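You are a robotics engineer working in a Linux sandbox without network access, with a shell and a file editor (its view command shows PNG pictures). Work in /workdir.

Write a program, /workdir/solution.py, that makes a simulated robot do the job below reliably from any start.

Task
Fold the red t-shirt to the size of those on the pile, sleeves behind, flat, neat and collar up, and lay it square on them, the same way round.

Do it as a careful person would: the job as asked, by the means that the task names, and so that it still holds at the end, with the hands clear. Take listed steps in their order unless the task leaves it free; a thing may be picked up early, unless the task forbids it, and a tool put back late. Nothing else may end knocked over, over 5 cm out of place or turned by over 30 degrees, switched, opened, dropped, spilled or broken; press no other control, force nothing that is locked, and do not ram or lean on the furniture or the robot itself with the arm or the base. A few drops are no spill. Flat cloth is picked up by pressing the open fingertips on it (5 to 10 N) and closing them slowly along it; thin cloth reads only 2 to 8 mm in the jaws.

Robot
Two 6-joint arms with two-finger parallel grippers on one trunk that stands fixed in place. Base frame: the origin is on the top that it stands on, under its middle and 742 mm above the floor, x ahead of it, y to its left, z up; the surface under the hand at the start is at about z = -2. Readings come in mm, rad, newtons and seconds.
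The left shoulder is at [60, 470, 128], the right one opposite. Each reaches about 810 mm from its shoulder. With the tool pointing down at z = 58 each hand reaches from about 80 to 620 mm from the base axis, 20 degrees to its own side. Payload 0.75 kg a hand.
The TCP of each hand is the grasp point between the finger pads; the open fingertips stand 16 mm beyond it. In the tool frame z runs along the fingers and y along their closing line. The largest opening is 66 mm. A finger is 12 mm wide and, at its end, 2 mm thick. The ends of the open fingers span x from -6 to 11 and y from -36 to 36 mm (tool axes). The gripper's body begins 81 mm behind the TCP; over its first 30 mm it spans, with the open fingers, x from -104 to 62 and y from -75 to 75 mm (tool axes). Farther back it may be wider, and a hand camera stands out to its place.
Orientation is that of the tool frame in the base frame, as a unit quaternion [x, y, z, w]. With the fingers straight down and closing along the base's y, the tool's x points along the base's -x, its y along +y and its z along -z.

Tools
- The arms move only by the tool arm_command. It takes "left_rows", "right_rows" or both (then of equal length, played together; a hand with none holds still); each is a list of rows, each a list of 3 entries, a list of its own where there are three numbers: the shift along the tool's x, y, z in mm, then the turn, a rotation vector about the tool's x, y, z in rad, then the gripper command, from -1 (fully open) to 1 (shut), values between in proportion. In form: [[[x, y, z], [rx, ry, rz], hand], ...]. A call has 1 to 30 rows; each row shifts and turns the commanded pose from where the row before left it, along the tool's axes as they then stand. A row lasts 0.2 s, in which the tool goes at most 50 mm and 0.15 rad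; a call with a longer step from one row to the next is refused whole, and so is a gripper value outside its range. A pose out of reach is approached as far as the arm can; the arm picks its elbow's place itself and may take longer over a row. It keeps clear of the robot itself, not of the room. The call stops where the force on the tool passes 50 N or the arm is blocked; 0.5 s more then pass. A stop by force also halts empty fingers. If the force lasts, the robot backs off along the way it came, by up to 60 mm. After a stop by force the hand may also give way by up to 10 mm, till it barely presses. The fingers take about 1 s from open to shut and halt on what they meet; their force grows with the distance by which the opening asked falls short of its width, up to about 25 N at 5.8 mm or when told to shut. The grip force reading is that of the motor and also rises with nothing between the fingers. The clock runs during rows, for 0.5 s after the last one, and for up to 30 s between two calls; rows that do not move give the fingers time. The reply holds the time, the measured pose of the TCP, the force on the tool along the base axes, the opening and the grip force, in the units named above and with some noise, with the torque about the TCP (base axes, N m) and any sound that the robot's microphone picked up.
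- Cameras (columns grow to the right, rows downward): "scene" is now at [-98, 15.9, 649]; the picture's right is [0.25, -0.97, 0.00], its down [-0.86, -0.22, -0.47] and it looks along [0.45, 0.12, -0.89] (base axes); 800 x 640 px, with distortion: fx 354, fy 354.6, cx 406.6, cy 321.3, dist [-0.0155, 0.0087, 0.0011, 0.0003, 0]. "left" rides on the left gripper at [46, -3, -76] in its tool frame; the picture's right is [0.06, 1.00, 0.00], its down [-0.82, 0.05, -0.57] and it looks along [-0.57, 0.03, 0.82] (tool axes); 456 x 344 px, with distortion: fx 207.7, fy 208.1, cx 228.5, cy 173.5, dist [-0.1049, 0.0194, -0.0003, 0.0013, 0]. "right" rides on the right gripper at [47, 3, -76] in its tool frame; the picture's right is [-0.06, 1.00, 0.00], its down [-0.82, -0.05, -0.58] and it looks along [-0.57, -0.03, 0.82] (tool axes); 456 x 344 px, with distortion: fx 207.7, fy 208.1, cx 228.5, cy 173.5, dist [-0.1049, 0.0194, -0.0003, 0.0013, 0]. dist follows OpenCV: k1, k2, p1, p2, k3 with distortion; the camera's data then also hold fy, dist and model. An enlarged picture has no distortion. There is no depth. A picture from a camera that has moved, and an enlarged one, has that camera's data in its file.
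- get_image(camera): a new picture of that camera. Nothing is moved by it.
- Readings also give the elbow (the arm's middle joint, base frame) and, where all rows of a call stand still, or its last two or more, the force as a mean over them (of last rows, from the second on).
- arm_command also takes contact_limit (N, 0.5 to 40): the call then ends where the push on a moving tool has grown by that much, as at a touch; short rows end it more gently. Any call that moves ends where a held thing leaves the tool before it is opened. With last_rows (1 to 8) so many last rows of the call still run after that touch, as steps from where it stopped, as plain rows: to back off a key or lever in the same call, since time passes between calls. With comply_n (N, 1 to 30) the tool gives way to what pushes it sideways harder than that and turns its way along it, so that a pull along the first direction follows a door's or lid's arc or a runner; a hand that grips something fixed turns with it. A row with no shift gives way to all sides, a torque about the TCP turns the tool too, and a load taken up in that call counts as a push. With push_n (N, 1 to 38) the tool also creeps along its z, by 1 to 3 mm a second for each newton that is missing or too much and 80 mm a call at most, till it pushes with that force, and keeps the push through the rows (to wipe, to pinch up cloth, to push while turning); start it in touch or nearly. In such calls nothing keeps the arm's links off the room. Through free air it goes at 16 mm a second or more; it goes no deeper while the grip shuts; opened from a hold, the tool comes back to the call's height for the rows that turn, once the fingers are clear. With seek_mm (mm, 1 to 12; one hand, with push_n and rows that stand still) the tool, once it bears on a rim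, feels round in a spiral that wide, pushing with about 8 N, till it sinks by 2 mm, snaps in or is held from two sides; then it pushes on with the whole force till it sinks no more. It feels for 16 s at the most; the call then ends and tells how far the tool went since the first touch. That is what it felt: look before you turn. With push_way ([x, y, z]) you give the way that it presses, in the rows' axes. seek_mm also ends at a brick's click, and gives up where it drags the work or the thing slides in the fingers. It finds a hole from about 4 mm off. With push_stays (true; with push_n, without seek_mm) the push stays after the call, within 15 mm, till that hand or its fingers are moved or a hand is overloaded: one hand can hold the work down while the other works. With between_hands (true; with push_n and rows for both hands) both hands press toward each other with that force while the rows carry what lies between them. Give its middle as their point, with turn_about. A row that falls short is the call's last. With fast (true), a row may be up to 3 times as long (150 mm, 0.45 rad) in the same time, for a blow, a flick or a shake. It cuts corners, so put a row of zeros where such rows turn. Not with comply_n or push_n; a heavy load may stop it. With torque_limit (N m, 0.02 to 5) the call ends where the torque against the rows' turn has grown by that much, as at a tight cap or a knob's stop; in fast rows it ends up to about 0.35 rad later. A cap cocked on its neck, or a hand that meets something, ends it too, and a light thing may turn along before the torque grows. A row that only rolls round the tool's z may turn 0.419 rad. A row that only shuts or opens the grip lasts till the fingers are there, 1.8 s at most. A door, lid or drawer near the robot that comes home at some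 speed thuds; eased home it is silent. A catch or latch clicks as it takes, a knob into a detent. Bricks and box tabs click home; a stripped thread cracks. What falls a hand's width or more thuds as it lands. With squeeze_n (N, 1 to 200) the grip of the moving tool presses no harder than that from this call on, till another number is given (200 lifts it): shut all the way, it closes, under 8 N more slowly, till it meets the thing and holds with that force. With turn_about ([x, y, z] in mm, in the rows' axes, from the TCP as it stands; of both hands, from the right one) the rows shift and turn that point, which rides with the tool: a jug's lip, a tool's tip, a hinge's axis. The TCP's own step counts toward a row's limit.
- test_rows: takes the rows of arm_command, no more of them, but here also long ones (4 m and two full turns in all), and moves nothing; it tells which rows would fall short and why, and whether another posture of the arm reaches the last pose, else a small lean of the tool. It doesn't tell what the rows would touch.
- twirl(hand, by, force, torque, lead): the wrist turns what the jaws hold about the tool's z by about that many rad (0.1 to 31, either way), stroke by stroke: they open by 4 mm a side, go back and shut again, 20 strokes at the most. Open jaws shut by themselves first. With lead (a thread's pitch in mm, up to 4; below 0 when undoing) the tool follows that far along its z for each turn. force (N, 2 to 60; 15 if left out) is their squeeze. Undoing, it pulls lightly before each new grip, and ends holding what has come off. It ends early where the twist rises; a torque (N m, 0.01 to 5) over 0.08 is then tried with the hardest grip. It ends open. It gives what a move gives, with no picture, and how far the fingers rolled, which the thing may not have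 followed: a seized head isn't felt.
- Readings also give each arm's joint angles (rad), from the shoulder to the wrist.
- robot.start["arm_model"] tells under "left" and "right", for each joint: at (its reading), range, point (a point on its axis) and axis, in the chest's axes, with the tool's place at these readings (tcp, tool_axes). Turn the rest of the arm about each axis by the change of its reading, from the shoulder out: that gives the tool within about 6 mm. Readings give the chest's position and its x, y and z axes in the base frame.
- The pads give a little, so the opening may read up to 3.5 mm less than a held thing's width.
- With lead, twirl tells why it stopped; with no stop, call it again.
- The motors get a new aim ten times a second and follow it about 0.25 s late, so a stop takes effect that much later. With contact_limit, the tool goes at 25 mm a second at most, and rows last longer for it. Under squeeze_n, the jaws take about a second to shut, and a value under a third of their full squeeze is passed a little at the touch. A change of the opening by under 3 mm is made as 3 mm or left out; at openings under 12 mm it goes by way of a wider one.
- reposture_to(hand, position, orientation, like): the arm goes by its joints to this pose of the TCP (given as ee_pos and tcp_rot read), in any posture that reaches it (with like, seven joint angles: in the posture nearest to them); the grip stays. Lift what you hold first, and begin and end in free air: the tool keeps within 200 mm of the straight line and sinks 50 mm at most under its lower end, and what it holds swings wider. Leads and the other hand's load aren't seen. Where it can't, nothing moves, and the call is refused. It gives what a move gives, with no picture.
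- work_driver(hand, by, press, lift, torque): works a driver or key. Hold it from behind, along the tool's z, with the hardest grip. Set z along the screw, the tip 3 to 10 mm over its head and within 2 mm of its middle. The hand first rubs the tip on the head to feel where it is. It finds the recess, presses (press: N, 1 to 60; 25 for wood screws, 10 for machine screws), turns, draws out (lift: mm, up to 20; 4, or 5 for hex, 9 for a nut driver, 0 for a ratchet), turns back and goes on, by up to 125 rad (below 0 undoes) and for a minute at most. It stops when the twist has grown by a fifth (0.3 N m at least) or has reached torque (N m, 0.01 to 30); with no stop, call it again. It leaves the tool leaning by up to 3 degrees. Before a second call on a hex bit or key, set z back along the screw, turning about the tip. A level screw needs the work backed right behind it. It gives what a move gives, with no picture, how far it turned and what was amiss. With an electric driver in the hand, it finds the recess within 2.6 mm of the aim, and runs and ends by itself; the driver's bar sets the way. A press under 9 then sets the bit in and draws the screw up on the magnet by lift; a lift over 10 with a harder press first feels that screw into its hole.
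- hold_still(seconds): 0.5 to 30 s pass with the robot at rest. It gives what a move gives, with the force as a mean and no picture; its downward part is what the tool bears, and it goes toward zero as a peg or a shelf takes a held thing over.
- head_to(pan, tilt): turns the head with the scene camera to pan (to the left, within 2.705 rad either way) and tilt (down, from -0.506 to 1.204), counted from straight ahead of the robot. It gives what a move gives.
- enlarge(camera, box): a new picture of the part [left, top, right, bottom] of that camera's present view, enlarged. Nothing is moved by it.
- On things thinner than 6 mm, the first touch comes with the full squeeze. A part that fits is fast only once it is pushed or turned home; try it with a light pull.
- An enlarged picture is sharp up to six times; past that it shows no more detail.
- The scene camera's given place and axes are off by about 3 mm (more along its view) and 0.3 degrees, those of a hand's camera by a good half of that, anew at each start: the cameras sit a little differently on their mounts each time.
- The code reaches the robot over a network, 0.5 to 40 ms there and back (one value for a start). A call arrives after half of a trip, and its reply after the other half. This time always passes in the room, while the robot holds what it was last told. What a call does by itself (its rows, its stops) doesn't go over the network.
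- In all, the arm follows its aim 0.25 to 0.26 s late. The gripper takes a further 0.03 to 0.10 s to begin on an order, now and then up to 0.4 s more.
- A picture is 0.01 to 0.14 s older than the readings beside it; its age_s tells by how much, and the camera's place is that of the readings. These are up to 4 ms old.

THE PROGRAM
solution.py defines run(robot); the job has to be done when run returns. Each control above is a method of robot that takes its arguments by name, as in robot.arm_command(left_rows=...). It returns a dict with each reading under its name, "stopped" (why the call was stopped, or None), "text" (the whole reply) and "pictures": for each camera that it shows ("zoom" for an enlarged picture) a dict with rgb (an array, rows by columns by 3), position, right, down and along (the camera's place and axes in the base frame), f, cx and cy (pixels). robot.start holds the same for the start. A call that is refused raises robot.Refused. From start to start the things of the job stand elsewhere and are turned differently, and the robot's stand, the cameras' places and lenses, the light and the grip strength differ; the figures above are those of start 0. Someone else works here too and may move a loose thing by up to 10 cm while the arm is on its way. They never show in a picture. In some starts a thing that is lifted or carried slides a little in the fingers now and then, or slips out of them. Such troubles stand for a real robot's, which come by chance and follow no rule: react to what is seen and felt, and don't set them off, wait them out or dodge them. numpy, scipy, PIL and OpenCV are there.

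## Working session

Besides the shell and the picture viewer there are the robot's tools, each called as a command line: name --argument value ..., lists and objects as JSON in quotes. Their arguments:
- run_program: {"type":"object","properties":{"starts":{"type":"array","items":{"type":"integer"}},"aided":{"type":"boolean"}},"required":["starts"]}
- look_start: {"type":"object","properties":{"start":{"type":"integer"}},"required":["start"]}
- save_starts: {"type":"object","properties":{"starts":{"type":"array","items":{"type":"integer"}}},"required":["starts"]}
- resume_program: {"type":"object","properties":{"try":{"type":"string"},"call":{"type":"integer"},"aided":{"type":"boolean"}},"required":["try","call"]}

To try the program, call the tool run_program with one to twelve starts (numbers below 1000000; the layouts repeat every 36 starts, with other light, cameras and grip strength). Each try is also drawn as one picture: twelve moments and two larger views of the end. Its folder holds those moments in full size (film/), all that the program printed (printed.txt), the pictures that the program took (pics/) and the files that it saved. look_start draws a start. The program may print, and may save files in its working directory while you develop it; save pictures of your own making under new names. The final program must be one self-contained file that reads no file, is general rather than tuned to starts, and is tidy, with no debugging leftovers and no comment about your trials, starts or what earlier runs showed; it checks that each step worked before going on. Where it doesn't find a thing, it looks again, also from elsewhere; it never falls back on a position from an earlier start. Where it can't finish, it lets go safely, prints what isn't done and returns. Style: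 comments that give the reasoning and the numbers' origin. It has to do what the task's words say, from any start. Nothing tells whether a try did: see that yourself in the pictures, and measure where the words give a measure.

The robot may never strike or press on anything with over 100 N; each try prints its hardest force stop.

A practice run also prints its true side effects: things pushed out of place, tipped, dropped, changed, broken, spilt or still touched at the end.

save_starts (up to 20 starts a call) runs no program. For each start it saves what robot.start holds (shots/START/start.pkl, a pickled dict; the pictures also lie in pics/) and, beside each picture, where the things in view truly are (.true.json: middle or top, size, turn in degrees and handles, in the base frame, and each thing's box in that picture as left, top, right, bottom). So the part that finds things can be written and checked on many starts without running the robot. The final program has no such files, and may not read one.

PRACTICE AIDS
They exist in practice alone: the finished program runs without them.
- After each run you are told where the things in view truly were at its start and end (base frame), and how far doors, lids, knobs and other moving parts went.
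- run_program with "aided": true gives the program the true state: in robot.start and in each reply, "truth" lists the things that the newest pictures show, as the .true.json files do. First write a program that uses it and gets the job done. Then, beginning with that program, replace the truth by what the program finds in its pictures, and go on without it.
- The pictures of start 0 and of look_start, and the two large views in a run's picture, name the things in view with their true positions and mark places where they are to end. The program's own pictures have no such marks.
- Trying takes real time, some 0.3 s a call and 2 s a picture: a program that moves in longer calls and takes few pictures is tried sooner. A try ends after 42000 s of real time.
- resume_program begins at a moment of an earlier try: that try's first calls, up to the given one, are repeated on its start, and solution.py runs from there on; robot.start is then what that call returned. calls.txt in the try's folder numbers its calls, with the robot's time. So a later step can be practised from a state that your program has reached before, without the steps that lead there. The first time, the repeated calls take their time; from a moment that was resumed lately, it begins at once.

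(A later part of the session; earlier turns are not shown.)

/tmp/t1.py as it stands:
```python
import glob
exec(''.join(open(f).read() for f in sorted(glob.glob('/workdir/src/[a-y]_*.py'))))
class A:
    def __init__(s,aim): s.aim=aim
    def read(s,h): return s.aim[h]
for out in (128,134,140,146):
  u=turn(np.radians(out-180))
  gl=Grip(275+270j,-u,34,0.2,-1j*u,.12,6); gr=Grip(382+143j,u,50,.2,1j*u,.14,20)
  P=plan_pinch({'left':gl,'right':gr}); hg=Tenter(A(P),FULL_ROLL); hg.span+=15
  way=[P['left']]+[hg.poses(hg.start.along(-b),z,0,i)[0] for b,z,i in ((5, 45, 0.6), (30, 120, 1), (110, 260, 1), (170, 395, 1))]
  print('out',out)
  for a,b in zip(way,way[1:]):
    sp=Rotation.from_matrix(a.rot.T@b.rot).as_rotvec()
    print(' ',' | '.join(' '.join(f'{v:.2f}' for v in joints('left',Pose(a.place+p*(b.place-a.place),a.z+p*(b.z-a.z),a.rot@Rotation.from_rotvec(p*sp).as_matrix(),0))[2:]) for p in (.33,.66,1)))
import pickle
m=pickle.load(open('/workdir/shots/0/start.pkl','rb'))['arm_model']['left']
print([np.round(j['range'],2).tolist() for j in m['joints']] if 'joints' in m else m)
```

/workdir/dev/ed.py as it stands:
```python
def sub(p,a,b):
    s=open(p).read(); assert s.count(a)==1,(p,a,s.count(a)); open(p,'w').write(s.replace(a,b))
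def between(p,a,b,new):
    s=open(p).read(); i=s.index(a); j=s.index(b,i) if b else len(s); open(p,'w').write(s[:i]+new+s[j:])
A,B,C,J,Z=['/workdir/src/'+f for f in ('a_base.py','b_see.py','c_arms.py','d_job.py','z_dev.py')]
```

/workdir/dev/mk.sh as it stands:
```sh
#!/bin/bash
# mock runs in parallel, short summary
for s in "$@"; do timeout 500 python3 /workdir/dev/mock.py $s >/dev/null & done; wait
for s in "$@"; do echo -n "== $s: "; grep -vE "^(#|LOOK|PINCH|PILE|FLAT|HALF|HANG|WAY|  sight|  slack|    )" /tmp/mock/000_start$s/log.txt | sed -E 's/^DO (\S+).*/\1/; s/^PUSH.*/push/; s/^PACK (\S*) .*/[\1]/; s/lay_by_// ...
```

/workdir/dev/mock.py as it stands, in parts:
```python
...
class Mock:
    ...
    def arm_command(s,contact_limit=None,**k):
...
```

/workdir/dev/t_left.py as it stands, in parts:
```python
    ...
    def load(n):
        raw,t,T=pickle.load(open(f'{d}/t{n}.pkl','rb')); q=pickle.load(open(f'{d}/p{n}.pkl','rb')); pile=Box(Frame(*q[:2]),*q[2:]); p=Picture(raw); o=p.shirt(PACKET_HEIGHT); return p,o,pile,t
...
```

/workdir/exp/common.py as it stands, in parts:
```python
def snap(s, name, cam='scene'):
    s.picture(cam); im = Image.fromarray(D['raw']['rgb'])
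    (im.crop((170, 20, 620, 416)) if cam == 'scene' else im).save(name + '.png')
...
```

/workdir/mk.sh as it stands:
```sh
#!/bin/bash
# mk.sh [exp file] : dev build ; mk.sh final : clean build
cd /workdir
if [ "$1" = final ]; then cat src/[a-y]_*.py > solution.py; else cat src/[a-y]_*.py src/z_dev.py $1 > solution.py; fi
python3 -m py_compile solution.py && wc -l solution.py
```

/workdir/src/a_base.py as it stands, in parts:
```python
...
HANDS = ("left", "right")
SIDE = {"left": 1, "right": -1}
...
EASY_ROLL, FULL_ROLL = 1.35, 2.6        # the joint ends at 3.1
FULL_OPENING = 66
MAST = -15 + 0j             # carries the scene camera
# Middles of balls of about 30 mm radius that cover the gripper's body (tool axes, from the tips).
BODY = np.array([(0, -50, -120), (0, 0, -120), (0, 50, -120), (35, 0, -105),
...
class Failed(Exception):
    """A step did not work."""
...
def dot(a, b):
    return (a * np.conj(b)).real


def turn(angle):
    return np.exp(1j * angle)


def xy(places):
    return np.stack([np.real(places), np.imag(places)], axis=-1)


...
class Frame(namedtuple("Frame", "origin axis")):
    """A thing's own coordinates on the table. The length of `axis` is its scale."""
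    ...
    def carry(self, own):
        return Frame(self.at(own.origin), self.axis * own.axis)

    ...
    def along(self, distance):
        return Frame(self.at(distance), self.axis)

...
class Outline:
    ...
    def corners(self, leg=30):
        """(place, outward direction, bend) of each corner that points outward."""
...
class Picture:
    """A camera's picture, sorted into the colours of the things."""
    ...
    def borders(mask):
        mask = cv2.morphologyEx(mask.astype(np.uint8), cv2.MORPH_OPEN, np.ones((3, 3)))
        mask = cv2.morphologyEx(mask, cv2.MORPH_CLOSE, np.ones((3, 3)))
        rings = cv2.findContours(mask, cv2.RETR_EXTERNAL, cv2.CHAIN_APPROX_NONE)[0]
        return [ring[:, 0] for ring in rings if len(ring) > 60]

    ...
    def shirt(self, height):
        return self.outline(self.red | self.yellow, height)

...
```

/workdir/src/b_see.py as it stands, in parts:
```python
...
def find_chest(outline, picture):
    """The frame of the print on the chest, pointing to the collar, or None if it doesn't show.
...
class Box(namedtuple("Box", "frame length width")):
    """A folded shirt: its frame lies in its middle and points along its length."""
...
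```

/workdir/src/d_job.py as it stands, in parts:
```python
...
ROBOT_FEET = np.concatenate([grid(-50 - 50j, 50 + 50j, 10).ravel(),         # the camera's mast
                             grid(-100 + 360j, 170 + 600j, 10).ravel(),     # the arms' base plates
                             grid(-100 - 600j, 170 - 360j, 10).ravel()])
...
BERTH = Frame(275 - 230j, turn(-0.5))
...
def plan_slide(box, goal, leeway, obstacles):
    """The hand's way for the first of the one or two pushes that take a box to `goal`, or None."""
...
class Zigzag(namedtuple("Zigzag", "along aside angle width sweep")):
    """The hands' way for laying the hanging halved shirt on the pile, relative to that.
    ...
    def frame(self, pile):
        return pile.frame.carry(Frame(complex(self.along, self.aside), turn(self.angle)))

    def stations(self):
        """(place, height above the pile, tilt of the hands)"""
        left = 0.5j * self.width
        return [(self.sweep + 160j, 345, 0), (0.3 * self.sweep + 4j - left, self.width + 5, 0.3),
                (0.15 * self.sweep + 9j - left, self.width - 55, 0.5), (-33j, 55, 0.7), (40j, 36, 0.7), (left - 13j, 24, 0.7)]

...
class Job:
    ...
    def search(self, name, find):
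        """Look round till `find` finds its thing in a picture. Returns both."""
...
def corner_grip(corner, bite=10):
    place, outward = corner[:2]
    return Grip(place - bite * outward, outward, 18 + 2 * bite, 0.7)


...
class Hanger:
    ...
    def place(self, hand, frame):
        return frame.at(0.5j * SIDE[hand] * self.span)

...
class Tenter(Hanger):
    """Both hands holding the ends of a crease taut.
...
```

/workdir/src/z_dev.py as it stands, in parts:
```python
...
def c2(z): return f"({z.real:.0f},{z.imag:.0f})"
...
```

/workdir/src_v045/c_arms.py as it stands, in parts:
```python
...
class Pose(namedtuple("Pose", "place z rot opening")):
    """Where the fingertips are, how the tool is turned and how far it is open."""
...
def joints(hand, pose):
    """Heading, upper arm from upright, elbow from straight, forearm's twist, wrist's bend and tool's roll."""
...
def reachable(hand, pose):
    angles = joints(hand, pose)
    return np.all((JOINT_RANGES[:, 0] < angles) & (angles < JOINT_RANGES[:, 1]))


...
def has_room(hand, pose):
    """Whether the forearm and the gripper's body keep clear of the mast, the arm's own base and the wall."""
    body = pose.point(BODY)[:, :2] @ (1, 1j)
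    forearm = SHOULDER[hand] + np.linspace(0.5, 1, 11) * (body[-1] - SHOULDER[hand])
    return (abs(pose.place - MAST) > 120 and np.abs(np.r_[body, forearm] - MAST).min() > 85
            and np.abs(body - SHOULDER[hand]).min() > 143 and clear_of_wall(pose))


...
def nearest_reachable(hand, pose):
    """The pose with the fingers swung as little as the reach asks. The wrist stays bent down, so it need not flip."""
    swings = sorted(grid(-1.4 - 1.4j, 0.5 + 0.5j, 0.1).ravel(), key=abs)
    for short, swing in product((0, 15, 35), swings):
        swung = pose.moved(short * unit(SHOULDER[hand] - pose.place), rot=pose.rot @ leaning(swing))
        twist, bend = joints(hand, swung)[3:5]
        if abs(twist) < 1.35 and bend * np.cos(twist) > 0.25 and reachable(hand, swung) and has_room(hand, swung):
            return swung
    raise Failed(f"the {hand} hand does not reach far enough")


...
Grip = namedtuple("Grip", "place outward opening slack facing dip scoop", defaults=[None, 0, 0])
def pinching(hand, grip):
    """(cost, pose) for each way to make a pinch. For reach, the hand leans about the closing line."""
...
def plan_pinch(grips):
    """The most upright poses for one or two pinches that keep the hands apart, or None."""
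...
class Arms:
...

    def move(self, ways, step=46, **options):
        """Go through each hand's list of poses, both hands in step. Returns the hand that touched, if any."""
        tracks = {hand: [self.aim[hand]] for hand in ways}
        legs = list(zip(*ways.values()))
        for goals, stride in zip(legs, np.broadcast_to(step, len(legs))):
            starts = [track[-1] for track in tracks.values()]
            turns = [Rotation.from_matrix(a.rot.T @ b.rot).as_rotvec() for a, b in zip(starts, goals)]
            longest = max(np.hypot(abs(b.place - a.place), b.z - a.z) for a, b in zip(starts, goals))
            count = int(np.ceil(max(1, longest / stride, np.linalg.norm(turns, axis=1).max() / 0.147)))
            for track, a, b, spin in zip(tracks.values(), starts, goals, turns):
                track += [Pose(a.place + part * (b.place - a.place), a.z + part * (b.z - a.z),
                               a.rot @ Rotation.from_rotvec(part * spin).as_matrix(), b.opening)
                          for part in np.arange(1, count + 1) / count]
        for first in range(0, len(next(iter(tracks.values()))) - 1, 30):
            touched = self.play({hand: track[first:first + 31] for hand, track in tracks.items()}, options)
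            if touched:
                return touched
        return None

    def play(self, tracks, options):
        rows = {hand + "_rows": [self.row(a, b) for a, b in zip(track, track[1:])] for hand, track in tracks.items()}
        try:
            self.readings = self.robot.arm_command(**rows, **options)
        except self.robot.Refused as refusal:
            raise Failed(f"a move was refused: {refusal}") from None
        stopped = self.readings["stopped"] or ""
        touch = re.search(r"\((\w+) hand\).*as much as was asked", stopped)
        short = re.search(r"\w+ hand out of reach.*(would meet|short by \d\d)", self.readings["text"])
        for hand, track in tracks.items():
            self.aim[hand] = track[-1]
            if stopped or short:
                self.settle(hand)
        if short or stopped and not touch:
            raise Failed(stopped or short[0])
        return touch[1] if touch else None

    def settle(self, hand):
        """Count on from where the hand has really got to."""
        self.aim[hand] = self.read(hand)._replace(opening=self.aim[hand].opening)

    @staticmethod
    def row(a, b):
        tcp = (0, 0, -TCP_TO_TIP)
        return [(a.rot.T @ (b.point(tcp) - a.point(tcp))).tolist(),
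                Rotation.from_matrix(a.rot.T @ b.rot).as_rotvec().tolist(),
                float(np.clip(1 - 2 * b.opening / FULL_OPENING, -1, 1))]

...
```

```bash
cd /workdir && python3 - <<'E'
exec(open('dev/ed.py').read())
between(C,"    def move(self, ways","    def settle(self",'''    def move(self, ways, step=46, **options):
        """Go through each hand's list of poses, both hands in step. Returns the hand that touched, if any."""
        tracks = {hand: [self.aim[hand]] for hand in ways}
        legs = list(zip(*ways.values()))
        for goals, stride in zip(legs, np.broadcast_to(step, len(legs))):
            starts = [track[-1] for track in tracks.values()]
            turns = [Rotation.from_matrix(a.rot.T @ b.rot).as_rotvec() for a, b in zip(starts, goals)]
            longest = max(np.hypot(abs(b.place - a.place), b.z - a.z) for a, b in zip(starts, goals))
            count = int(np.ceil(max(1, longest / stride, np.linalg.norm(turns, axis=1).max() / 0.147)))
            for track, a, b, spin in zip(tracks.values(), starts, goals, turns):
                track += [Pose(a.place + part * (b.place - a.place), a.z + part * (b.z - a.z),
                               a.rot @ Rotation.from_rotvec(part * spin).as_matrix(), b.opening)
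                          for part in np.arange(1, count + 1) / count]
        played, touched = self.play({hand: track[:MOST_ROWS + 1] for hand, track in tracks.items()}, options)
        rest = {hand: track[played + 1:] for hand, track in tracks.items()}
        return self.move(rest, **options) if any(rest.values()) and not touched else touched

    def play(self, tracks, options):
        """One call. Returns how many rows it played, and the hand that touched, if any.

        A row that falls short ends the call. If that was by under a centimetre, the move can go on from there.
        """
        rows = {hand + "_rows": [self.row(a, b) for a, b in zip(track, track[1:])] for hand, track in tracks.items()}
        try:
            self.readings = self.robot.arm_command(**rows, **options)
        except self.robot.Refused as refusal:
            raise Failed(f"a move was refused: {refusal}") from None
        stopped = self.readings["stopped"] or ""
        touch = re.search(r"\\((\\w+) hand\\).*as much as was asked", stopped)
        short = re.search(r"(\\w+) hand out of reach.*?row (\\d+).*?short by (\\d+)", self.readings["text"])
        played = int(short[2]) if short else max(map(len, rows.values()))
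        for hand, track in tracks.items():
            self.aim[hand] = track[played]
            if stopped or short:
                self.settle(hand)
        if stopped and not touch:
            raise Failed(f"a move was {stopped.split(' (the')[0]}")
        if short and int(short[3]) >= 10:
            raise Failed(f"the {short[1]} hand does not reach far enough")
        return played, touch and touch[1]

''')
sub(A,"FULL_OPENING = 66\n","FULL_OPENING = 66\nMOST_ROWS = 30\n")
sub(C,"        if abs(twist) < 1.35 and bend * np.cos(twist) > 0.25 and reachable(hand, swung) and has_room(hand, swung):\n",
"        bent = abs(twist) < 1.35 and bend > max(0.45, 0.25 / np.cos(twist))\n        if bent and reachable(hand, swung) and has_room(hand, swung):\n")
E
python3 /tmp/t1.py | head -20; grep -rh "stopped in" runs/0[234]*/log.txt | sed -E 's/.*(stopped in row) [0-9]+/\1/; s/at [0-9]+ N//' | cut -c1-150 | sort | uniq -c | sort -rn | head
cat > exp/e15.py <<'E'
def experiment(robot):
    s = Job(robot); a = s.arms; now = a.aim['right']
    box = Box(Frame(271-291j, turn(np.radians(17))), 215, 180)
    poses = plan_slide(box, BERTH, 12, cKDTree(xy(ROBOT_FEET))); print([c2(p.place) for p in poses])
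    way = [p._replace(z=4.) for p in poses]
    a.move({'right': [now._replace(z=4.)] + way[1:5]}, step=20)
    for i, p in enumerate(way[5:]):
        print(joints('right', p).round(2))
        a.move({'right': [p]}, step=20); snap(s, f's{i}'); print(np.round(a.readings['right_joint angles'], 2))
E
./mk.sh "exp/common.py exp/e15.py"
```

```text
out 128
  2.28 -0.19 0.54 1.97 | 2.37 -0.46 0.46 2.29 | 2.45 -0.83 0.45 2.72
  2.50 -0.17 0.27 1.85 | 2.50 0.85 0.44 0.61 | 2.46 1.13 0.79 0.15
  2.39 1.10 0.88 0.21 | 2.32 1.11 0.96 0.23 | 2.22 1.14 1.01 0.25
  2.08 1.12 1.08 0.33 | 1.94 1.10 1.13 0.41 | 1.77 1.09 1.18 0.49
out 134
  2.28 -0.19 0.53 1.86 | 2.38 -0.49 0.45 2.21 | 2.47 -0.90 0.45 2.70
  2.53 -0.07 0.22 1.62 | 2.53 1.09 0.49 0.21 | 2.47 1.25 0.91 -0.17
  2.40 1.18 0.96 -0.03 | 2.32 1.14 1.00 0.07 | 2.22 1.13 1.01 0.16
  2.08 1.11 1.09 0.23 | 1.93 1.10 1.15 0.30 | 1.77 1.10 1.20 0.37
out 140
  2.29 -0.18 0.52 1.74 | 2.39 -0.52 0.44 2.14 | 2.48 -0.98 0.45 2.68
  2.53 -0.44 0.23 1.94 | 2.53 0.89 0.35 0.40 | 2.50 1.19 0.72 -0.09
  2.44 1.17 0.84 -0.07 | 2.36 1.21 0.95 -0.08 | 2.27 1.27 1.04 -0.09
  2.12 1.20 1.10 0.04 | 1.95 1.15 1.16 0.15 | 1.76 1.11 1.21 0.26
out 146
  2.27 0.22 0.55 1.11 | 2.35 0.50 0.51 0.74 | 2.42 0.84 0.54 0.31
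  2.45 0.93 0.57 0.18 | 2.47 1.02 0.61 0.05 | 2.49 1.12 0.68 -0.09
  2.43 1.13 0.82 -0.11 | 2.35 1.18 0.94 -0.15 | 2.26 1.25 1.05 -0.19
  2.11 1.19 1.11 -0.06 | 1.94 1.15 1.17 0.05 | 1.76 1.11 1.23 0.15
    982 stopped in row (right hand): touch 
    747 stopped in row (left hand): touch 
     22 stopped in row (right hand): the force on the tool changed by as much as was asked; the commanded pose now lies on the row's line, as far along as the
     13 stopped in row (left hand): the force on the tool changed by as much as was asked; the commanded pose now lies on the row's line, as far along as the 
      5 stopped in row (right hand): touch ['right hand out of reach, approached as far as the arm can: row 2 (row 2: joint 2 at its end (1 is at the shoulder
      4 stopped in row (right hand): the arm was blocked (arm near the robot's body); the commanded pose is now the measured one
      4 stopped in row (right hand): the arm was blocked (arm near the robot's body) ["right hand out of reach, : row 14 (row 14: the arm would meet the robot
      3 stopped in row (right hand): the held thing left the tool; the commanded pose is now the measured one
      3 stopped in row (right hand): the held thing left the tool 
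      3 stopped in row (right hand): the force on the tool passed its limit  (the readings are from after the stop); the commanded pose is now the measured on
1705 solution.py
```

resume_program --try "046_start104" --call 11 --aided true

```text
start 104: the program ran to its end; ended at 22 s after 10 calls; force stops 0; side effects: yd pile was pushed out of place; yd pile was pushed out of place; picture: runs/048_start104/film.png
truly, at the start (base frame, mm): red t-shirt middle [359.0, 110.0, 22.0], its own corners (two of the hem, then the upper outer ends) [[364.0, 128.0, -2.0], [309.0, 89.0, -2.0], [276.0, 64.0, 2.0], [426.0, 182.0, -3.0]], the middle of its top edge [244.0, 99.0, -2.0], 24% lying open; folded green t-shirt middle [272.0, -286.0, 26.0]; folded blue t-shirt middle [276.0, -278.0, 6.0]
truly, at the end (base frame, mm): red t-shirt middle [359.0, 110.0, 22.0], its own corners (two of the hem, then the upper outer ends) [[364.0, 128.0, -2.0], [309.0, 89.0, -2.0], [276.0, 64.0, 2.0], [426.0, 182.0, -3.0]], the middle of its top edge [244.0, 99.0, -2.0], 24% lying open; folded green t-shirt middle [285.0, -190.0, 26.0]; folded blue t-shirt middle [292.0, -189.0, 6.0]
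```

```bash
cd /workdir && cat runs/048_start104/log.txt | cut -c1-300
```

```text
['(260,-420)', '(247,-380)', '(233,-357)', '(222,-332)', '(215,-306)', '(211,-280)', '(210,-253)', '(213,-226)', '(198,-254)']
#2 [20 17.8] run/experiment n10 | r [ 217 -306    3] F[ 4  2 -1] o66.0  
[ 0.73 -0.06  2.49  0.45  0.47 -0.99]
#3 [24 18.7] run/experiment n2 | r [ 209 -283    3] F[-1 -2  1] o66.0  
[ 0.73 -0.26  0.    2.69  0.44  0.46 -0.99]
[ 0.88 -0.01  2.44  0.29  0.39 -0.58]
#5 [28 19.9] run/experiment n2 | r [ 208 -257    2] F[-3 -5  2] o66.0  
[ 0.87 -0.21  0.    2.65  0.28  0.39 -0.57]
[ 0.99  0.06  2.37  0.08  0.37 -0.15]
#7 [33 21.1] run/experiment n2 | r [ 213 -236    1] F[ -8 -18  24] o66.0  
[ 0.98 -0.15  0.    2.58  0.04  0.37 -0.1 ]
[ 0.98 -0.05  2.47  0.09  0.37 -0.17]
#9 [38 22.2] run/experiment n2 | r [ 197 -255    1] F[ 2  4 -1] o66.0  
[ 0.99 -0.23  0.    2.67  0.05  0.36 -0.13]
```

```bash
cd /workdir && cat > /tmp/t2.py <<'E'
import glob
exec(''.join(open(f).read() for f in sorted(glob.glob('/workdir/src/[a-y]_*.py'))))
class A:
    def __init__(s,aim): s.aim=aim
    def read(s,h): return s.aim[h]
for out,pa in ((133,-.32),(140,-.65)):
  u=turn(np.radians(out-180))
  gl=Grip(275+270j,-u,34,0.2,-1j*u,.12,6); gr=Grip(275+270j+175*u,u,50,.2,1j*u,.14,20)
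  P=plan_pinch({'left':gl,'right':gr}); hg=Tenter(A(P),FULL_ROLL); hg.span+=15
  S=[(hg.start.along(-b),z,0,i) for b,z,i in ((5, 45, 0.6), (30, 120, 1), (110, 260, 1), (170, 395, 1))]
  w=Zigzag(0,0,0,185,45); f=w.frame(Box(Frame(BERTH.origin,turn(pa)),213,178))
  S+=[(f.carry(Frame(p,1j)),30+h,-t) for p,h,t in w.stations()+[(20j, 120, 0.5), (0j, 240, 0.2), (70j, 370, 0), (270j, 370, 0)]]
  print('out',out)
  for st in S:
    ps=hg.poses(*st); ax=st[0].axis
    print(' ',' | '.join(f"{p.place.real:4.0f} {p.place.imag:4.0f} {p.z:3.0f} j "+' '.join(f'{v:5.2f}' for v in joints(h,p)[2:])+f" in {dot(complex(*p.rot[:2,2]),-1j*SIDE[h]*ax):5.2f} fw {dot(complex(*p.rot[:2,2]),ax):5.2f} sh {abs(p.place-hg.place(h,st[0])):.0f}" for h,p in zip(HANDS,ps)))
E
python3 /tmp/t2.py; for s in 100 101 102 103 104 105 107 108 109 110 111; do echo -n "$s "; grep -B3 -m1 "^WAY" runs/046_start$s/log.txt | grep PILE; done
```

```text
out 133
   264  270  45 j  2.45  1.06  0.58  0.26 in  0.53 fw  0.30 sh 0 |  403  139  45 j  0.79  0.99  0.70 -0.29 in  0.58 fw  0.57 sh 0
   247  252 120 j  2.46  1.05  0.68  0.24 in  0.72 fw  0.21 sh 0 |  385  121 120 j  0.83  1.27  0.96 -0.27 in  0.79 fw  0.48 sh 0
   192  194 260 j  2.27  1.30  1.05  0.02 in  0.94 fw  0.09 sh 0 |  330   63 260 j  1.21  1.22  0.88 -0.14 in  0.74 fw  0.57 sh 0
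   151  150 395 j  1.75  1.11  1.21  0.41 in  0.94 fw -0.01 sh 0 |  289   19 395 j  1.15  1.15  1.01  0.11 in  0.78 fw  0.57 sh 0
   278  -62 375 j  0.72  1.12  1.31  0.43 in  0.94 fw -0.01 sh 0 |  458 -122 375 j  0.66  1.27  1.62 -0.08 in  0.55 fw  0.78 sh 0
   170 -288 220 j  0.46  0.55  0.46  0.44 in  0.57 fw -0.75 sh 0 |  350 -348 220 j  1.43  0.82  2.06 -0.64 in  0.78 fw  0.46 sh 0
   165 -281 160 j  0.47  0.80  0.59 -0.02 in  0.65 fw -0.64 sh 0 |  345 -341 160 j  1.50  0.68  1.93 -0.59 in  0.78 fw  0.36 sh 0
   174 -231  85 j  0.86  0.98  0.54 -0.49 in  0.65 fw -0.54 sh 0 |  355 -291  85 j  1.47  0.64  1.74 -0.43 in  0.78 fw  0.25 sh 0
   197 -162  66 j  1.11  0.93  0.63 -0.53 in  0.66 fw -0.39 sh 0 |  378 -222  66 j  1.28  0.73  1.70 -0.32 in  0.78 fw  0.25 sh 0
   210 -125  54 j  1.22  1.05  0.73 -0.71 in  0.72 fw -0.27 sh 0 |  390 -184  54 j  1.15  0.77  1.69 -0.25 in  0.78 fw  0.25 sh 0
   191 -181 150 j  1.07  1.02  0.62 -0.35 in  0.71 fw -0.48 sh 0 |  372 -241 150 j  1.33  0.83  1.82 -0.41 in  0.78 fw  0.36 sh 0
   185 -200 270 j  0.83  0.89  0.69  0.19 in  0.73 fw -0.56 sh 0 |  365 -260 270 j  1.26  1.04  2.00 -0.44 in  0.78 fw  0.50 sh 0
   207 -134 400 j  0.74  0.85  0.91  0.57 in  0.81 fw -0.49 sh 0 |  387 -193 400 j  0.65  1.30  2.01 -0.03 in  0.74 fw  0.57 sh 0
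   270   56 400 j  1.25  1.15  1.27  0.34 in  0.94 fw -0.01 sh 0 |  450   -4 400 j  0.64  1.32  1.20 -0.02 in  0.43 fw  0.89 sh 0
out 140
   264  269  45 j  2.44  0.96  0.55  0.30 in  0.54 fw  0.20 sh 0 |  418  156  45 j  0.61  1.00  0.76 -0.36 in  0.54 fw  0.65 sh 0
   250  248 120 j  2.47  1.25  0.82 -0.13 in  0.78 fw  0.21 sh 0 |  403  135 120 j  0.61  1.24  1.02 -0.22 in  0.74 fw  0.57 sh 0
   202  184 260 j  2.24  1.31  1.00 -0.01 in  0.94 fw -0.01 sh 0 |  355   71 260 j  1.00  1.32  1.09 -0.24 in  0.78 fw  0.57 sh 0
   166  136 395 j  1.67  1.15  1.27  0.35 in  0.94 fw -0.01 sh 0 |  320   23 395 j  1.03  1.20  1.08  0.04 in  0.72 fw  0.65 sh 0
   332  -72 375 j  0.95  0.89  0.82  0.67 in  0.94 fw -0.01 sh 0 |  483 -187 375 j  0.80  1.32  1.64 -0.10 in  0.72 fw  0.65 sh 0
   156 -251 220 j  0.67  0.73  0.56  0.35 in  0.80 fw -0.43 sh 0 |  308 -366 220 j  1.86  0.92  1.83 -0.63 in  0.72 fw  0.54 sh 0
   154 -243 160 j  0.68  0.54  0.63  0.29 in  0.72 fw -0.40 sh 0 |  306 -358 160 j  1.91  0.81  1.68 -0.57 in  0.72 fw  0.44 sh 0
   179 -199  85 j  0.98  0.97  0.62 -0.38 in  0.78 fw -0.22 sh 0 |  331 -314  85 j  1.86  0.79  1.46 -0.42 in  0.72 fw  0.33 sh 0
   223 -141  66 j  1.13  1.19  0.83 -0.67 in  0.84 fw  0.05 sh 0 |  375 -256  66 j  1.67  0.86  1.39 -0.33 in  0.72 fw  0.33 sh 0
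   247 -109  54 j  1.31  1.17  0.67 -0.64 in  0.79 fw -0.00 sh 0 |  399 -224  54 j  1.54  0.89  1.37 -0.28 in  0.72 fw  0.33 sh 0
   211 -156 150 j  1.16  1.13  0.65 -0.32 in  0.85 fw -0.16 sh 0 |  363 -272 150 j  1.72  0.95  1.52 -0.41 in  0.72 fw  0.44 sh 0
   199 -172 270 j  0.81  0.78  0.85  0.42 in  0.84 fw -0.20 sh 0 |  351 -288 270 j  1.67  1.12  1.72 -0.45 in  0.72 fw  0.58 sh 0
   242 -117 400 j  0.61  0.94  1.09  0.68 in  0.94 fw -0.01 sh 0 |  393 -232 400 j  1.22  1.32  1.69 -0.19 in  0.72 fw  0.65 sh 0
   363   43 400 j  1.30  0.75  0.68  0.83 in  0.94 fw -0.01 sh 0 |  514  -73 400 j  0.76  1.28  1.12 -0.02 in  0.51 fw  0.84 sh 0
100 PILE (263,-220) -27 206x176 g(271,-231)
101 PILE (265,-218) -18 211x181 b(277,-216) g(270,-220)
102 PILE (262,-233) -27 212x179 g(266,-240)
103 PILE (272,-234) -25 209x178 g(272,-239)
104 PILE (262,-227) -25 219x175 g(263,-230)
105 PILE (278,-240) -25 214x181 g(273,-243) b(280,-241)
107 PILE (277,-230) -25 209x167 g(287,-237)
108 PILE (287,-249) -27 219x176 g(293,-251)
109 PILE (274,-246) -27 213x172
110 PILE (248,-239) -34 209x184 g(253,-239)
111 PILE (264,-237) -18 205x181 g(275,-241)
```

```bash
cd /workdir && cat > /tmp/t3.py <<'E'
import glob,pickle
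exec(''.join(open(f).read() for f in sorted(glob.glob('/workdir/src/[a-y]_*.py'))))
for n in range(4,13):
    raw,t,T=pickle.load(open(f'/workdir/runs/046_start106/t{n:02d}.pkl','rb')); p=Picture(raw); o=p.shirt(7); ch=find_chest(o,p)
    print(n,ch and (np.round(ch.origin),round(np.degrees(np.angle(ch.axis)))),round(o.area/1000),[(np.round(c[0]),round(np.degrees(np.angle(c[1]))),round(c[2],1), ''.join(h[0] for h in HANDS if pinching(h,corner_grip(c)))) for c in o.corners()])
E
python3 /tmp/t3.py | sed 's/np.complex128//g; s/np.float64//g' | tr -d '()'; grep PILE runs/046_start106/log.txt; cat dev/t_hem.py
```

```text
4 None 116 [526+260j, 35, 1.8, 'l', 441+270j, 104, 0.9, 'l', 235+296j, 114, 0.7, 'l', 125+123j, -172, 1.0, 'lr', 165+67j, -123, 0.7, 'lr', 307-65j, -180, 1.0, 'lr', 369-125j, -92, 0.7, 'lr', 539-31j, -11, 1.8, 'lr']
5 None 100 [521+337j, 51, 1.7, 'l', 225+213j, 164, 1.4, 'lr', 300+39j, 134, 0.9, 'lr', 269-32j, -167, 1.3, 'lr', 486-116j, -83, 1.0, 'lr', 548-105j, -44, 2.2, 'r']
6 None 83 [522+342j, 41, 1.6, 'l', 253+208j, 170, 1.6, 'lr', 284+91j, 164, 1.3, 'lr', 433-87j, -114, 0.8, 'lr', 542-108j, -54, 1.5, 'r', 552-27j, 20, 0.6, 'lr']
7 None 67 [525+330j, 49, 1.7, 'l', 333+304j, 128, 0.7, 'l', 264+222j, 177, 1.3, 'lr', 374+34j, -167, 1.5, 'lr', 531-93j, -69, 2.1, 'lr', 552-21j, 8, 0.9, 'lr']
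8 None 53 [542+323j, 24, 2.1, 'l', 415+308j, 131, 1.6, 'l', 353+254j, 160, 1.6, 'l', 367+33j, 178, 1.4, 'lr', 566-90j, -24, 2.1, 'r']
9 None 58 [536+331j, 26, 2.0, 'l', 420+306j, 134, 1.1, 'l', 353+261j, 158, 1.7, 'l', 373+29j, -176, 1.4, 'lr', 547-87j, -54, 1.3, 'r', 596-10j, -9, 1.3, 'lr']
10 None 64 [494+335j, 99, 0.5, 'l', 418+306j, 142, 1.2, 'l', 358+254j, 157, 1.6, 'l', 369+140j, 99, 1.1, 'lr', 305+75j, 171, 1.2, 'lr', 514-99j, -103, 0.8, 'lr', 551-89j, -29, 1.4, 'lr', 545+328j, 31, 1.7, 'l']
11 None 69 [530+333j, 42, 1.6, 'l', 290+179j, -175, 1.6, 'lr', 312+74j, 171, 1.4, 'lr', 440-69j, -137, 0.9, 'lr', 501-118j, -106, 1.6, 'lr', 543-87j, -23, 0.7, 'lr']
12 None 97 [524+317j, 45, 1.0, 'l', 246+260j, 151, 1.5, 'lr', 281-4j, -172, 1.3, 'lr', 431-116j, -104, 0.9, 'lr', 533-102j, -45, 1.7, 'r']
PILE (208,-284) -25 217x181 g(212,-276) b(220,-273)
PILE (333,-299) -24 210x184 g(335,-290) b(342,-286)
PILE (274,-255) -24 209x183 g(276,-247) b(283,-244)
import sys,glob,pickle,os,numpy as np
src=''.join(open(f).read() for f in sorted(glob.glob('src/[a-y]_*.py'))); exec(src)
CACHE='/tmp/hemcache.pkl'
C=pickle.load(open(CACHE,'rb')) if os.path.exists(CACHE) else {}
for f in sorted(glob.glob('runs/0[2-9]*/t??.pkl')):
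    if f in C: continue
    d=pickle.load(open(f,'rb')); raw,t=d[:2]; C[f]=None
    if not t or 'own_corners' not in t: continue
    p=Picture(raw); o=p.shirt(3)
    if o is None or o.area<55000 or t['centre'][2]>25: continue
    ch=find_chest(o,p); C[f]=(o.__dict__,ch and tuple(ch),t,int(p.yellow.sum()))
pickle.dump(C,open(CACHE,'wb'))
n=0;bad=[];miss=[];good=0
for f,v in C.items():
    if not v: continue
    pts,ch,t,y=v; o=Outline.__new__(Outline); o.__dict__=pts; ch=ch and Frame(*ch); n+=1
    T=np.array([complex(*c[:2]) for c in t['own_corners'][:2]])
    r=find_hem_corners(o,ch)
    cs=np.array([c[0] for c in o.corners()])
    opn=abs(T[0]-T[1])>270 and all(np.abs(cs-q).min()<25 for q in T)
    if r:
        P=np.array([c[0] for c in r]); e=min(np.abs(P-T).max(),np.abs(P[::-1]-T).max())
        if e>32: bad.append((f,round(e),bool(ch)))
        else: good+=1
    elif opn and o.area>95000: miss.append(f)
print(n,'good',good,'bad',len(bad),'miss',len(miss))
print('BAD',' '.join(f'{f[5:-4]}:{e}{"c"*c}' for f,e,c in bad)); print('MISS',' '.join(f[5:-4] for f in miss))
open('/tmp/bad.txt','w').write(' '.join(f[:-3]+'png' for f,_,_ in bad)); open('/tmp/miss.txt','w').write(' '.join(f[:-3]+'png' for f in miss))
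```

```bash
cd /workdir && cat > dev/t_colour.py <<'E'
import glob,pickle,sys
exec(''.join(open(f).read() for f in sorted(glob.glob('/workdir/src/[a-y]_*.py'))))
def norm(data):
    rgb = cv2.GaussianBlur(np.asarray(data["rgb"], np.float32), (0, 0), 0.8) + 4
    top, bottom = rgb.max(axis=2), rgb.min(axis=2)
    pale = (bottom > 0.6 * np.percentile(bottom, 97)) & (np.abs(np.log(rgb[..., 0] / rgb[..., 1])) < 0.25)
    white = np.median(rgb[pale], axis=0) if pale.mean() > 0.02 else np.full(3, top.max())
    return rgb/white, white
seen=set()
for d in sorted(glob.glob('runs/0[3-9]*'),reverse=True):
    st=d.split('start')[1]
    if st in seen: continue
    for f in sorted(glob.glob(d+'/t??.pkl')):
        raw,t=pickle.load(open(f,'rb'))[:2]; p=Picture(raw); rings=p.borders(p.red|p.yellow)
        if not rings: continue
        m=cv2.erode(cv2.fillPoly(np.zeros(p.red.shape,np.uint8),[max(rings,key=lambda r:cv2.contourArea(r))],1),np.ones((25,25)))>0
        n,w=norm(raw); red=np.median(n[m],0); lem=m&(n[...,1]>1.6*red[1])&(n[...,1]>1.2*n[...,2])
        if lem.sum()<1500: continue
        L=np.median(n[lem],0); seen.add(st)
        print(st,'white',w.round(),'red',red.round(2),'r/g',round(red[0]/red[1],2),'g/b',round(red[1]/red[2],2),'lemon',L.round(2),'r/g',round(L[0]/L[1],2),'g/b',round(L[1]/L[2],2),'yellow',round(p.yellow[lem].mean(),2)); break
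E
python3 dev/t_colour.py | sort -k 20 | cut -c1-150
```

```text
26 white [239. 197. 179.] red [0.77 0.4  0.4 ] r/g 1.94 g/b 1.01 lemon [0.98 0.96 0.48] r/g 1.02 g/b 1.98 yellow 0.96
17 white [211. 173. 148.] red [0.82 0.44 0.45] r/g 1.84 g/b 0.99 lemon [1.1  1.07 0.6 ] r/g 1.03 g/b 1.8 yellow 0.88
6 white [178. 166. 145.] red [0.99 0.52 0.32] r/g 1.91 g/b 1.61 lemon [1.36 1.3  0.5 ] r/g 1.04 g/b 2.61 yellow 0.96
101 white [162. 153. 129.] red [1.03 0.54 0.46] r/g 1.92 g/b 1.17 lemon [1.4  1.34 0.6 ] r/g 1.05 g/b 2.23 yellow 0.94
108 white [199. 185. 164.] red [0.92 0.5  0.5 ] r/g 1.85 g/b 0.99 lemon [1.2  1.14 0.67] r/g 1.06 g/b 1.7 yellow 0.83
103 white [176. 169. 161.] red [0.94 0.49 0.47] r/g 1.92 g/b 1.04 lemon [1.28 1.2  0.6 ] r/g 1.07 g/b 2.0 yellow 0.94
22 white [154. 159. 150.] red [1.03 0.5  0.5 ] r/g 2.05 g/b 1.01 lemon [1.41 1.23 0.58] r/g 1.15 g/b 2.1 yellow 0.88
3 white [180. 175. 136.] red [1.14 0.46 0.5 ] r/g 2.45 g/b 0.93 lemon [1.41 1.23 0.52] r/g 1.15 g/b 2.36 yellow 0.79
9 white [172. 159. 121.] red [1.16 0.49 0.48] r/g 2.35 g/b 1.02 lemon [1.48 1.28 0.5 ] r/g 1.15 g/b 2.55 yellow 0.82
106 white [201. 188. 162.] red [0.77 0.4  0.48] r/g 1.92 g/b 0.84 lemon [1.09 0.95 0.61] r/g 1.16 g/b 1.55 yellow 0.15
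5 white [180. 170. 133.] red [0.8  0.41 0.45] r/g 1.95 g/b 0.9 lemon [1.13 1.   0.61] r/g 1.13 g/b 1.65 yellow 0.65
105 white [148. 131. 115.] red [1.09 0.53 0.64] r/g 2.07 g/b 0.82 lemon [1.52 1.32 0.76] r/g 1.15 g/b 1.75 yellow 0.79
0 white [246. 231. 212.] red [0.82 0.47 0.42] r/g 1.75 g/b 1.12 lemon [1.05 1.07 0.61] r/g 0.98 g/b 1.76 yellow 0.92
107 white [211. 196. 145.] red [0.75 0.41 0.38] r/g 1.83 g/b 1.08 lemon [1.01 1.   0.55] r/g 1.0 g/b 1.83 yellow 0.93
24 white [140. 125. 119.] red [0.9  0.46 0.49] r/g 1.95 g/b 0.95 lemon [1.31 1.16 0.63] r/g 1.13 g/b 1.85 yellow 0.88
109 white [202. 185. 146.] red [0.97 0.52 0.48] r/g 1.85 g/b 1.09 lemon [1.27 1.26 0.66] r/g 1.01 g/b 1.9 yellow 0.96
2 white [216. 206. 150.] red [0.81 0.43 0.37] r/g 1.88 g/b 1.16 lemon [1.07 1.03 0.54] r/g 1.04 g/b 1.91 yellow 0.98
25 white [189. 158. 151.] red [1.12 0.51 0.61] r/g 2.17 g/b 0.84 lemon [1.37 1.29 0.66] r/g 1.06 g/b 1.96 yellow 0.88
11 white [186. 164. 145.] red [0.88 0.46 0.46] r/g 1.93 g/b 0.99 lemon [1.22 1.16 0.58] r/g 1.06 g/b 1.98 yellow 0.93
1 white [168. 168. 141.] red [0.84 0.44 0.38] r/g 1.9 g/b 1.17 lemon [1.18 1.1  0.55] r/g 1.07 g/b 2.01 yellow 0.97
12 white [175. 173. 142.] red [0.84 0.47 0.35] r/g 1.78 g/b 1.35 lemon [1.15 1.14 0.54] r/g 1.01 g/b 2.11 yellow 1.0
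100 white [193. 197. 174.] red [0.81 0.4  0.37] r/g 2.04 g/b 1.07 lemon [1.07 0.97 0.46] r/g 1.1 g/b 2.12 yellow 0.93
4 white [143. 134. 123.] red [1.17 0.54 0.55] r/g 2.17 g/b 0.98 lemon [1.63 1.44 0.67] r/g 1.13 g/b 2.14 yellow 0.83
10 white [178. 179. 157.] red [0.91 0.46 0.39] r/g 1.95 g/b 1.19 lemon [1.21 1.14 0.53] r/g 1.07 g/b 2.15 yellow 0.94
15 white [165. 144. 133.] red [1.09 0.53 0.52] r/g 2.07 g/b 1.01 lemon [1.51 1.37 0.63] r/g 1.1 g/b 2.18 yellow 0.89
14 white [178. 170. 151.] red [0.79 0.38 0.36] r/g 2.1 g/b 1.04 lemon [1.13 0.99 0.45] r/g 1.14 g/b 2.19 yellow 0.89
13 white [152. 150. 131.] red [0.95 0.54 0.37] r/g 1.77 g/b 1.45 lemon [1.34 1.32 0.59] r/g 1.02 g/b 2.25 yellow 1.0
28 white [193. 180. 164.] red [0.9  0.43 0.38] r/g 2.07 g/b 1.14 lemon [1.22 1.1  0.47] r/g 1.11 g/b 2.33 yellow 0.9
7 white [187. 174. 147.] red [0.85 0.39 0.35] r/g 2.18 g/b 1.11 lemon [1.17 1.01 0.43] r/g 1.15 g/b 2.37 yellow 0.88
8 white [247. 225. 191.] red [0.74 0.41 0.25] r/g 1.79 g/b 1.64 lemon [0.92 0.97 0.39] r/g 0.95 g/b 2.47 yellow 1.0
29 white [139. 134. 123.] red [1.24 0.61 0.53] r/g 2.04 g/b 1.16 lemon [1.75 1.6  0.63] r/g 1.09 g/b 2.55 yellow 0.88
110 white [186. 160. 154.] red [0.89 0.46 0.32] r/g 1.96 g/b 1.4 lemon [1.18 1.13 0.43] r/g 1.05 g/b 2.61 yellow 0.96
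18 white [203. 187. 183.] red [0.95 0.43 0.39] r/g 2.21 g/b 1.08 lemon [1.22 1.12 0.43] r/g 1.09 g/b 2.62 yellow 0.89
16 white [137. 125. 106.] red [1.   0.42 0.44] r/g 2.36 g/b 0.96 lemon [1.31 1.17 0.44] r/g 1.12 g/b 2.69 yellow 0.85
23 white [138. 141. 131.] red [0.99 0.48 0.38] r/g 2.06 g/b 1.28 lemon [1.33 1.22 0.45] r/g 1.09 g/b 2.72 yellow 0.9
111 white [190. 181. 169.] red [0.9  0.44 0.32] r/g 2.04 g/b 1.38 lemon [1.23 1.16 0.43] r/g 1.06 g/b 2.73 yellow 0.92
102 white [156. 146. 136.] red [1.02 0.47 0.39] r/g 2.18 g/b 1.19 lemon [1.31 1.21 0.43] r/g 1.08 g/b 2.8 yellow 0.89
19 white [147. 141. 111.] red [1.1  0.49 0.38] r/g 2.24 g/b 1.3 lemon [1.44 1.31 0.44] r/g 1.09 g/b 2.96 yellow 0.87
104 white [165. 152. 123.] red [1.01 0.52 0.28] r/g 1.95 g/b 1.82 lemon [1.3  1.31 0.43] r/g 0.99 g/b 3.08 yellow 0.96
20 white [182. 169. 145.] red [0.9  0.36 0.35] r/g 2.46 g/b 1.05 lemon [1.17 1.02 0.32] r/g 1.14 g/b 3.15 yellow 0.81
31 white [202. 191. 169.] red [0.87 0.4  0.26] r/g 2.18 g/b 1.53 lemon [1.08 1.03 0.32] r/g 1.05 g/b 3.23 yellow 0.93
```

save_starts --starts '[200,201,202,203,204,205,206,207,208,209,210,211,212,213,214,215,216,217,218,219]'

```text
shots/200: start.pkl, pics/000_scene.true.json, pics/000_right.true.json, pics/000_left.true.json
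shots/201: start.pkl, pics/000_scene.true.json, pics/000_right.true.json, pics/000_left.true.json
shots/202: start.pkl, pics/000_scene.true.json, pics/000_right.true.json, pics/000_left.true.json
shots/203: start.pkl, pics/000_scene.true.json, pics/000_right.true.json, pics/000_left.true.json
shots/204: start.pkl, pics/000_scene.true.json, pics/000_right.true.json, pics/000_left.true.json
shots/205: start.pkl, pics/000_scene.true.json, pics/000_right.true.json, pics/000_left.true.json
shots/206: start.pkl, pics/000_scene.true.json, pics/000_right.true.json, pics/000_left.true.json
shots/207: start.pkl, pics/000_scene.true.json, pics/000_right.true.json, pics/000_left.true.json
shots/208: start.pkl, pics/000_scene.true.json, pics/000_right.true.json, pics/000_left.true.json
shots/209: start.pkl, pics/000_scene.true.json, pics/000_right.true.json, pics/000_left.true.json
shots/210: start.pkl, pics/000_scene.true.json, pics/000_right.true.json, pics/000_left.true.json
shots/211: start.pkl, pics/000_scene.true.json, pics/000_right.true.json, pics/000_left.true.json
shots/212: start.pkl, pics/000_scene.true.json, pics/000_right.true.json, pics/000_left.true.json
shots/213: start.pkl, pics/000_scene.true.json, pics/000_right.true.json, pics/000_left.true.json
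shots/214: start.pkl, pics/000_scene.true.json, pics/000_right.true.json, pics/000_left.true.json
shots/215: start.pkl, pics/000_scene.true.json, pics/000_right.true.json, pics/000_left.true.json
shots/216: start.pkl, pics/000_scene.true.json, pics/000_right.true.json, pics/000_left.true.json
shots/217: start.pkl, pics/000_scene.true.json, pics/000_right.true.json, pics/000_left.true.json
shots/218: start.pkl, pics/000_scene.true.json, pics/000_right.true.json, pics/000_left.true.json
shots/219: start.pkl, pics/000_scene.true.json, pics/000_right.true.json, pics/000_left.true.json
```

save_starts --starts '[220,221,222,223,224,225,226,227,228,229,230,231,232,233,234,235,236,237,238,239]'

```text
shots/220: start.pkl, pics/000_scene.true.json, pics/000_right.true.json, pics/000_left.true.json
shots/221: start.pkl, pics/000_scene.true.json, pics/000_right.true.json, pics/000_left.true.json
shots/222: start.pkl, pics/000_scene.true.json, pics/000_right.true.json, pics/000_left.true.json
shots/223: start.pkl, pics/000_scene.true.json, pics/000_right.true.json, pics/000_left.true.json
shots/224: start.pkl, pics/000_scene.true.json, pics/000_right.true.json, pics/000_left.true.json
shots/225: start.pkl, pics/000_scene.true.json, pics/000_right.true.json, pics/000_left.true.json
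shots/226: start.pkl, pics/000_scene.true.json, pics/000_right.true.json, pics/000_left.true.json
shots/227: start.pkl, pics/000_scene.true.json, pics/000_right.true.json, pics/000_left.true.json
shots/228: start.pkl, pics/000_scene.true.json, pics/000_right.true.json, pics/000_left.true.json
shots/229: start.pkl, pics/000_scene.true.json, pics/000_right.true.json, pics/000_left.true.json
shots/230: start.pkl, pics/000_scene.true.json, pics/000_right.true.json, pics/000_left.true.json
shots/231: start.pkl, pics/000_scene.true.json, pics/000_right.true.json, pics/000_left.true.json
shots/232: start.pkl, pics/000_scene.true.json, pics/000_right.true.json, pics/000_left.true.json
shots/233: start.pkl, pics/000_scene.true.json, pics/000_right.true.json, pics/000_left.true.json
shots/234: start.pkl, pics/000_scene.true.json, pics/000_right.true.json, pics/000_left.true.json
shots/235: start.pkl, pics/000_scene.true.json, pics/000_right.true.json, pics/000_left.true.json
shots/236: start.pkl, pics/000_scene.true.json, pics/000_right.true.json, pics/000_left.true.json
shots/237: start.pkl, pics/000_scene.true.json, pics/000_right.true.json, pics/000_left.true.json
shots/238: start.pkl, pics/000_scene.true.json, pics/000_right.true.json, pics/000_left.true.json
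shots/239: start.pkl, pics/000_scene.true.json, pics/000_right.true.json, pics/000_left.true.json
```

save_starts --starts '[240,241,242,243,244,245,246,247,248,249,250,251,252,253,254,255,256,257,258,259]'

```text
shots/240: start.pkl, pics/000_scene.true.json, pics/000_right.true.json, pics/000_left.true.json
shots/241: start.pkl, pics/000_scene.true.json, pics/000_right.true.json, pics/000_left.true.json
shots/242: start.pkl, pics/000_scene.true.json, pics/000_right.true.json, pics/000_left.true.json
shots/243: start.pkl, pics/000_scene.true.json, pics/000_right.true.json, pics/000_left.true.json
shots/244: start.pkl, pics/000_scene.true.json, pics/000_right.true.json, pics/000_left.true.json
shots/245: start.pkl, pics/000_scene.true.json, pics/000_right.true.json, pics/000_left.true.json
shots/246: start.pkl, pics/000_scene.true.json, pics/000_right.true.json, pics/000_left.true.json
shots/247: start.pkl, pics/000_scene.true.json, pics/000_right.true.json, pics/000_left.true.json
shots/248: start.pkl, pics/000_scene.true.json, pics/000_right.true.json, pics/000_left.true.json
shots/249: start.pkl, pics/000_scene.true.json, pics/000_right.true.json, pics/000_left.true.json
shots/250: start.pkl, pics/000_scene.true.json, pics/000_right.true.json, pics/000_left.true.json
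shots/251: start.pkl, pics/000_scene.true.json, pics/000_right.true.json, pics/000_left.true.json
shots/252: start.pkl, pics/000_scene.true.json, pics/000_right.true.json, pics/000_left.true.json
shots/253: start.pkl, pics/000_scene.true.json, pics/000_right.true.json, pics/000_left.true.json
shots/254: start.pkl, pics/000_scene.true.json, pics/000_right.true.json, pics/000_left.true.json
shots/255: start.pkl, pics/000_scene.true.json, pics/000_right.true.json, pics/000_left.true.json
shots/256: start.pkl, pics/000_scene.true.json, pics/000_right.true.json, pics/000_left.true.json
shots/257: start.pkl, pics/000_scene.true.json, pics/000_right.true.json, pics/000_left.true.json
shots/258: start.pkl, pics/000_scene.true.json, pics/000_right.true.json, pics/000_left.true.json
shots/259: start.pkl, pics/000_scene.true.json, pics/000_right.true.json, pics/000_left.true.json
```

save_starts --starts '[260,261,262,263,264,265,266,267,268,269,270,271,272,273,274,275,276,277,278,279]'

```text
shots/260: start.pkl, pics/000_scene.true.json, pics/000_right.true.json, pics/000_left.true.json
shots/261: start.pkl, pics/000_scene.true.json, pics/000_right.true.json, pics/000_left.true.json
shots/262: start.pkl, pics/000_scene.true.json, pics/000_right.true.json, pics/000_left.true.json
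shots/263: start.pkl, pics/000_scene.true.json, pics/000_right.true.json, pics/000_left.true.json
shots/264: start.pkl, pics/000_scene.true.json, pics/000_right.true.json, pics/000_left.true.json
shots/265: start.pkl, pics/000_scene.true.json, pics/000_right.true.json, pics/000_left.true.json
shots/266: start.pkl, pics/000_scene.true.json, pics/000_right.true.json, pics/000_left.true.json
shots/267: start.pkl, pics/000_scene.true.json, pics/000_right.true.json, pics/000_left.true.json
shots/268: start.pkl, pics/000_scene.true.json, pics/000_right.true.json, pics/000_left.true.json
shots/269: start.pkl, pics/000_scene.true.json, pics/000_right.true.json, pics/000_left.true.json
shots/270: start.pkl, pics/000_scene.true.json, pics/000_right.true.json, pics/000_left.true.json
shots/271: start.pkl, pics/000_scene.true.json, pics/000_right.true.json, pics/000_left.true.json
shots/272: start.pkl, pics/000_scene.true.json, pics/000_right.true.json, pics/000_left.true.json
shots/273: start.pkl, pics/000_scene.true.json, pics/000_right.true.json, pics/000_left.true.json
shots/274: start.pkl, pics/000_scene.true.json, pics/000_right.true.json, pics/000_left.true.json
shots/275: start.pkl, pics/000_scene.true.json, pics/000_right.true.json, pics/000_left.true.json
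shots/276: start.pkl, pics/000_scene.true.json, pics/000_right.true.json, pics/000_left.true.json
shots/277: start.pkl, pics/000_scene.true.json, pics/000_right.true.json, pics/000_left.true.json
shots/278: start.pkl, pics/000_scene.true.json, pics/000_right.true.json, pics/000_left.true.json
shots/279: start.pkl, pics/000_scene.true.json, pics/000_right.true.json, pics/000_left.true.json
```

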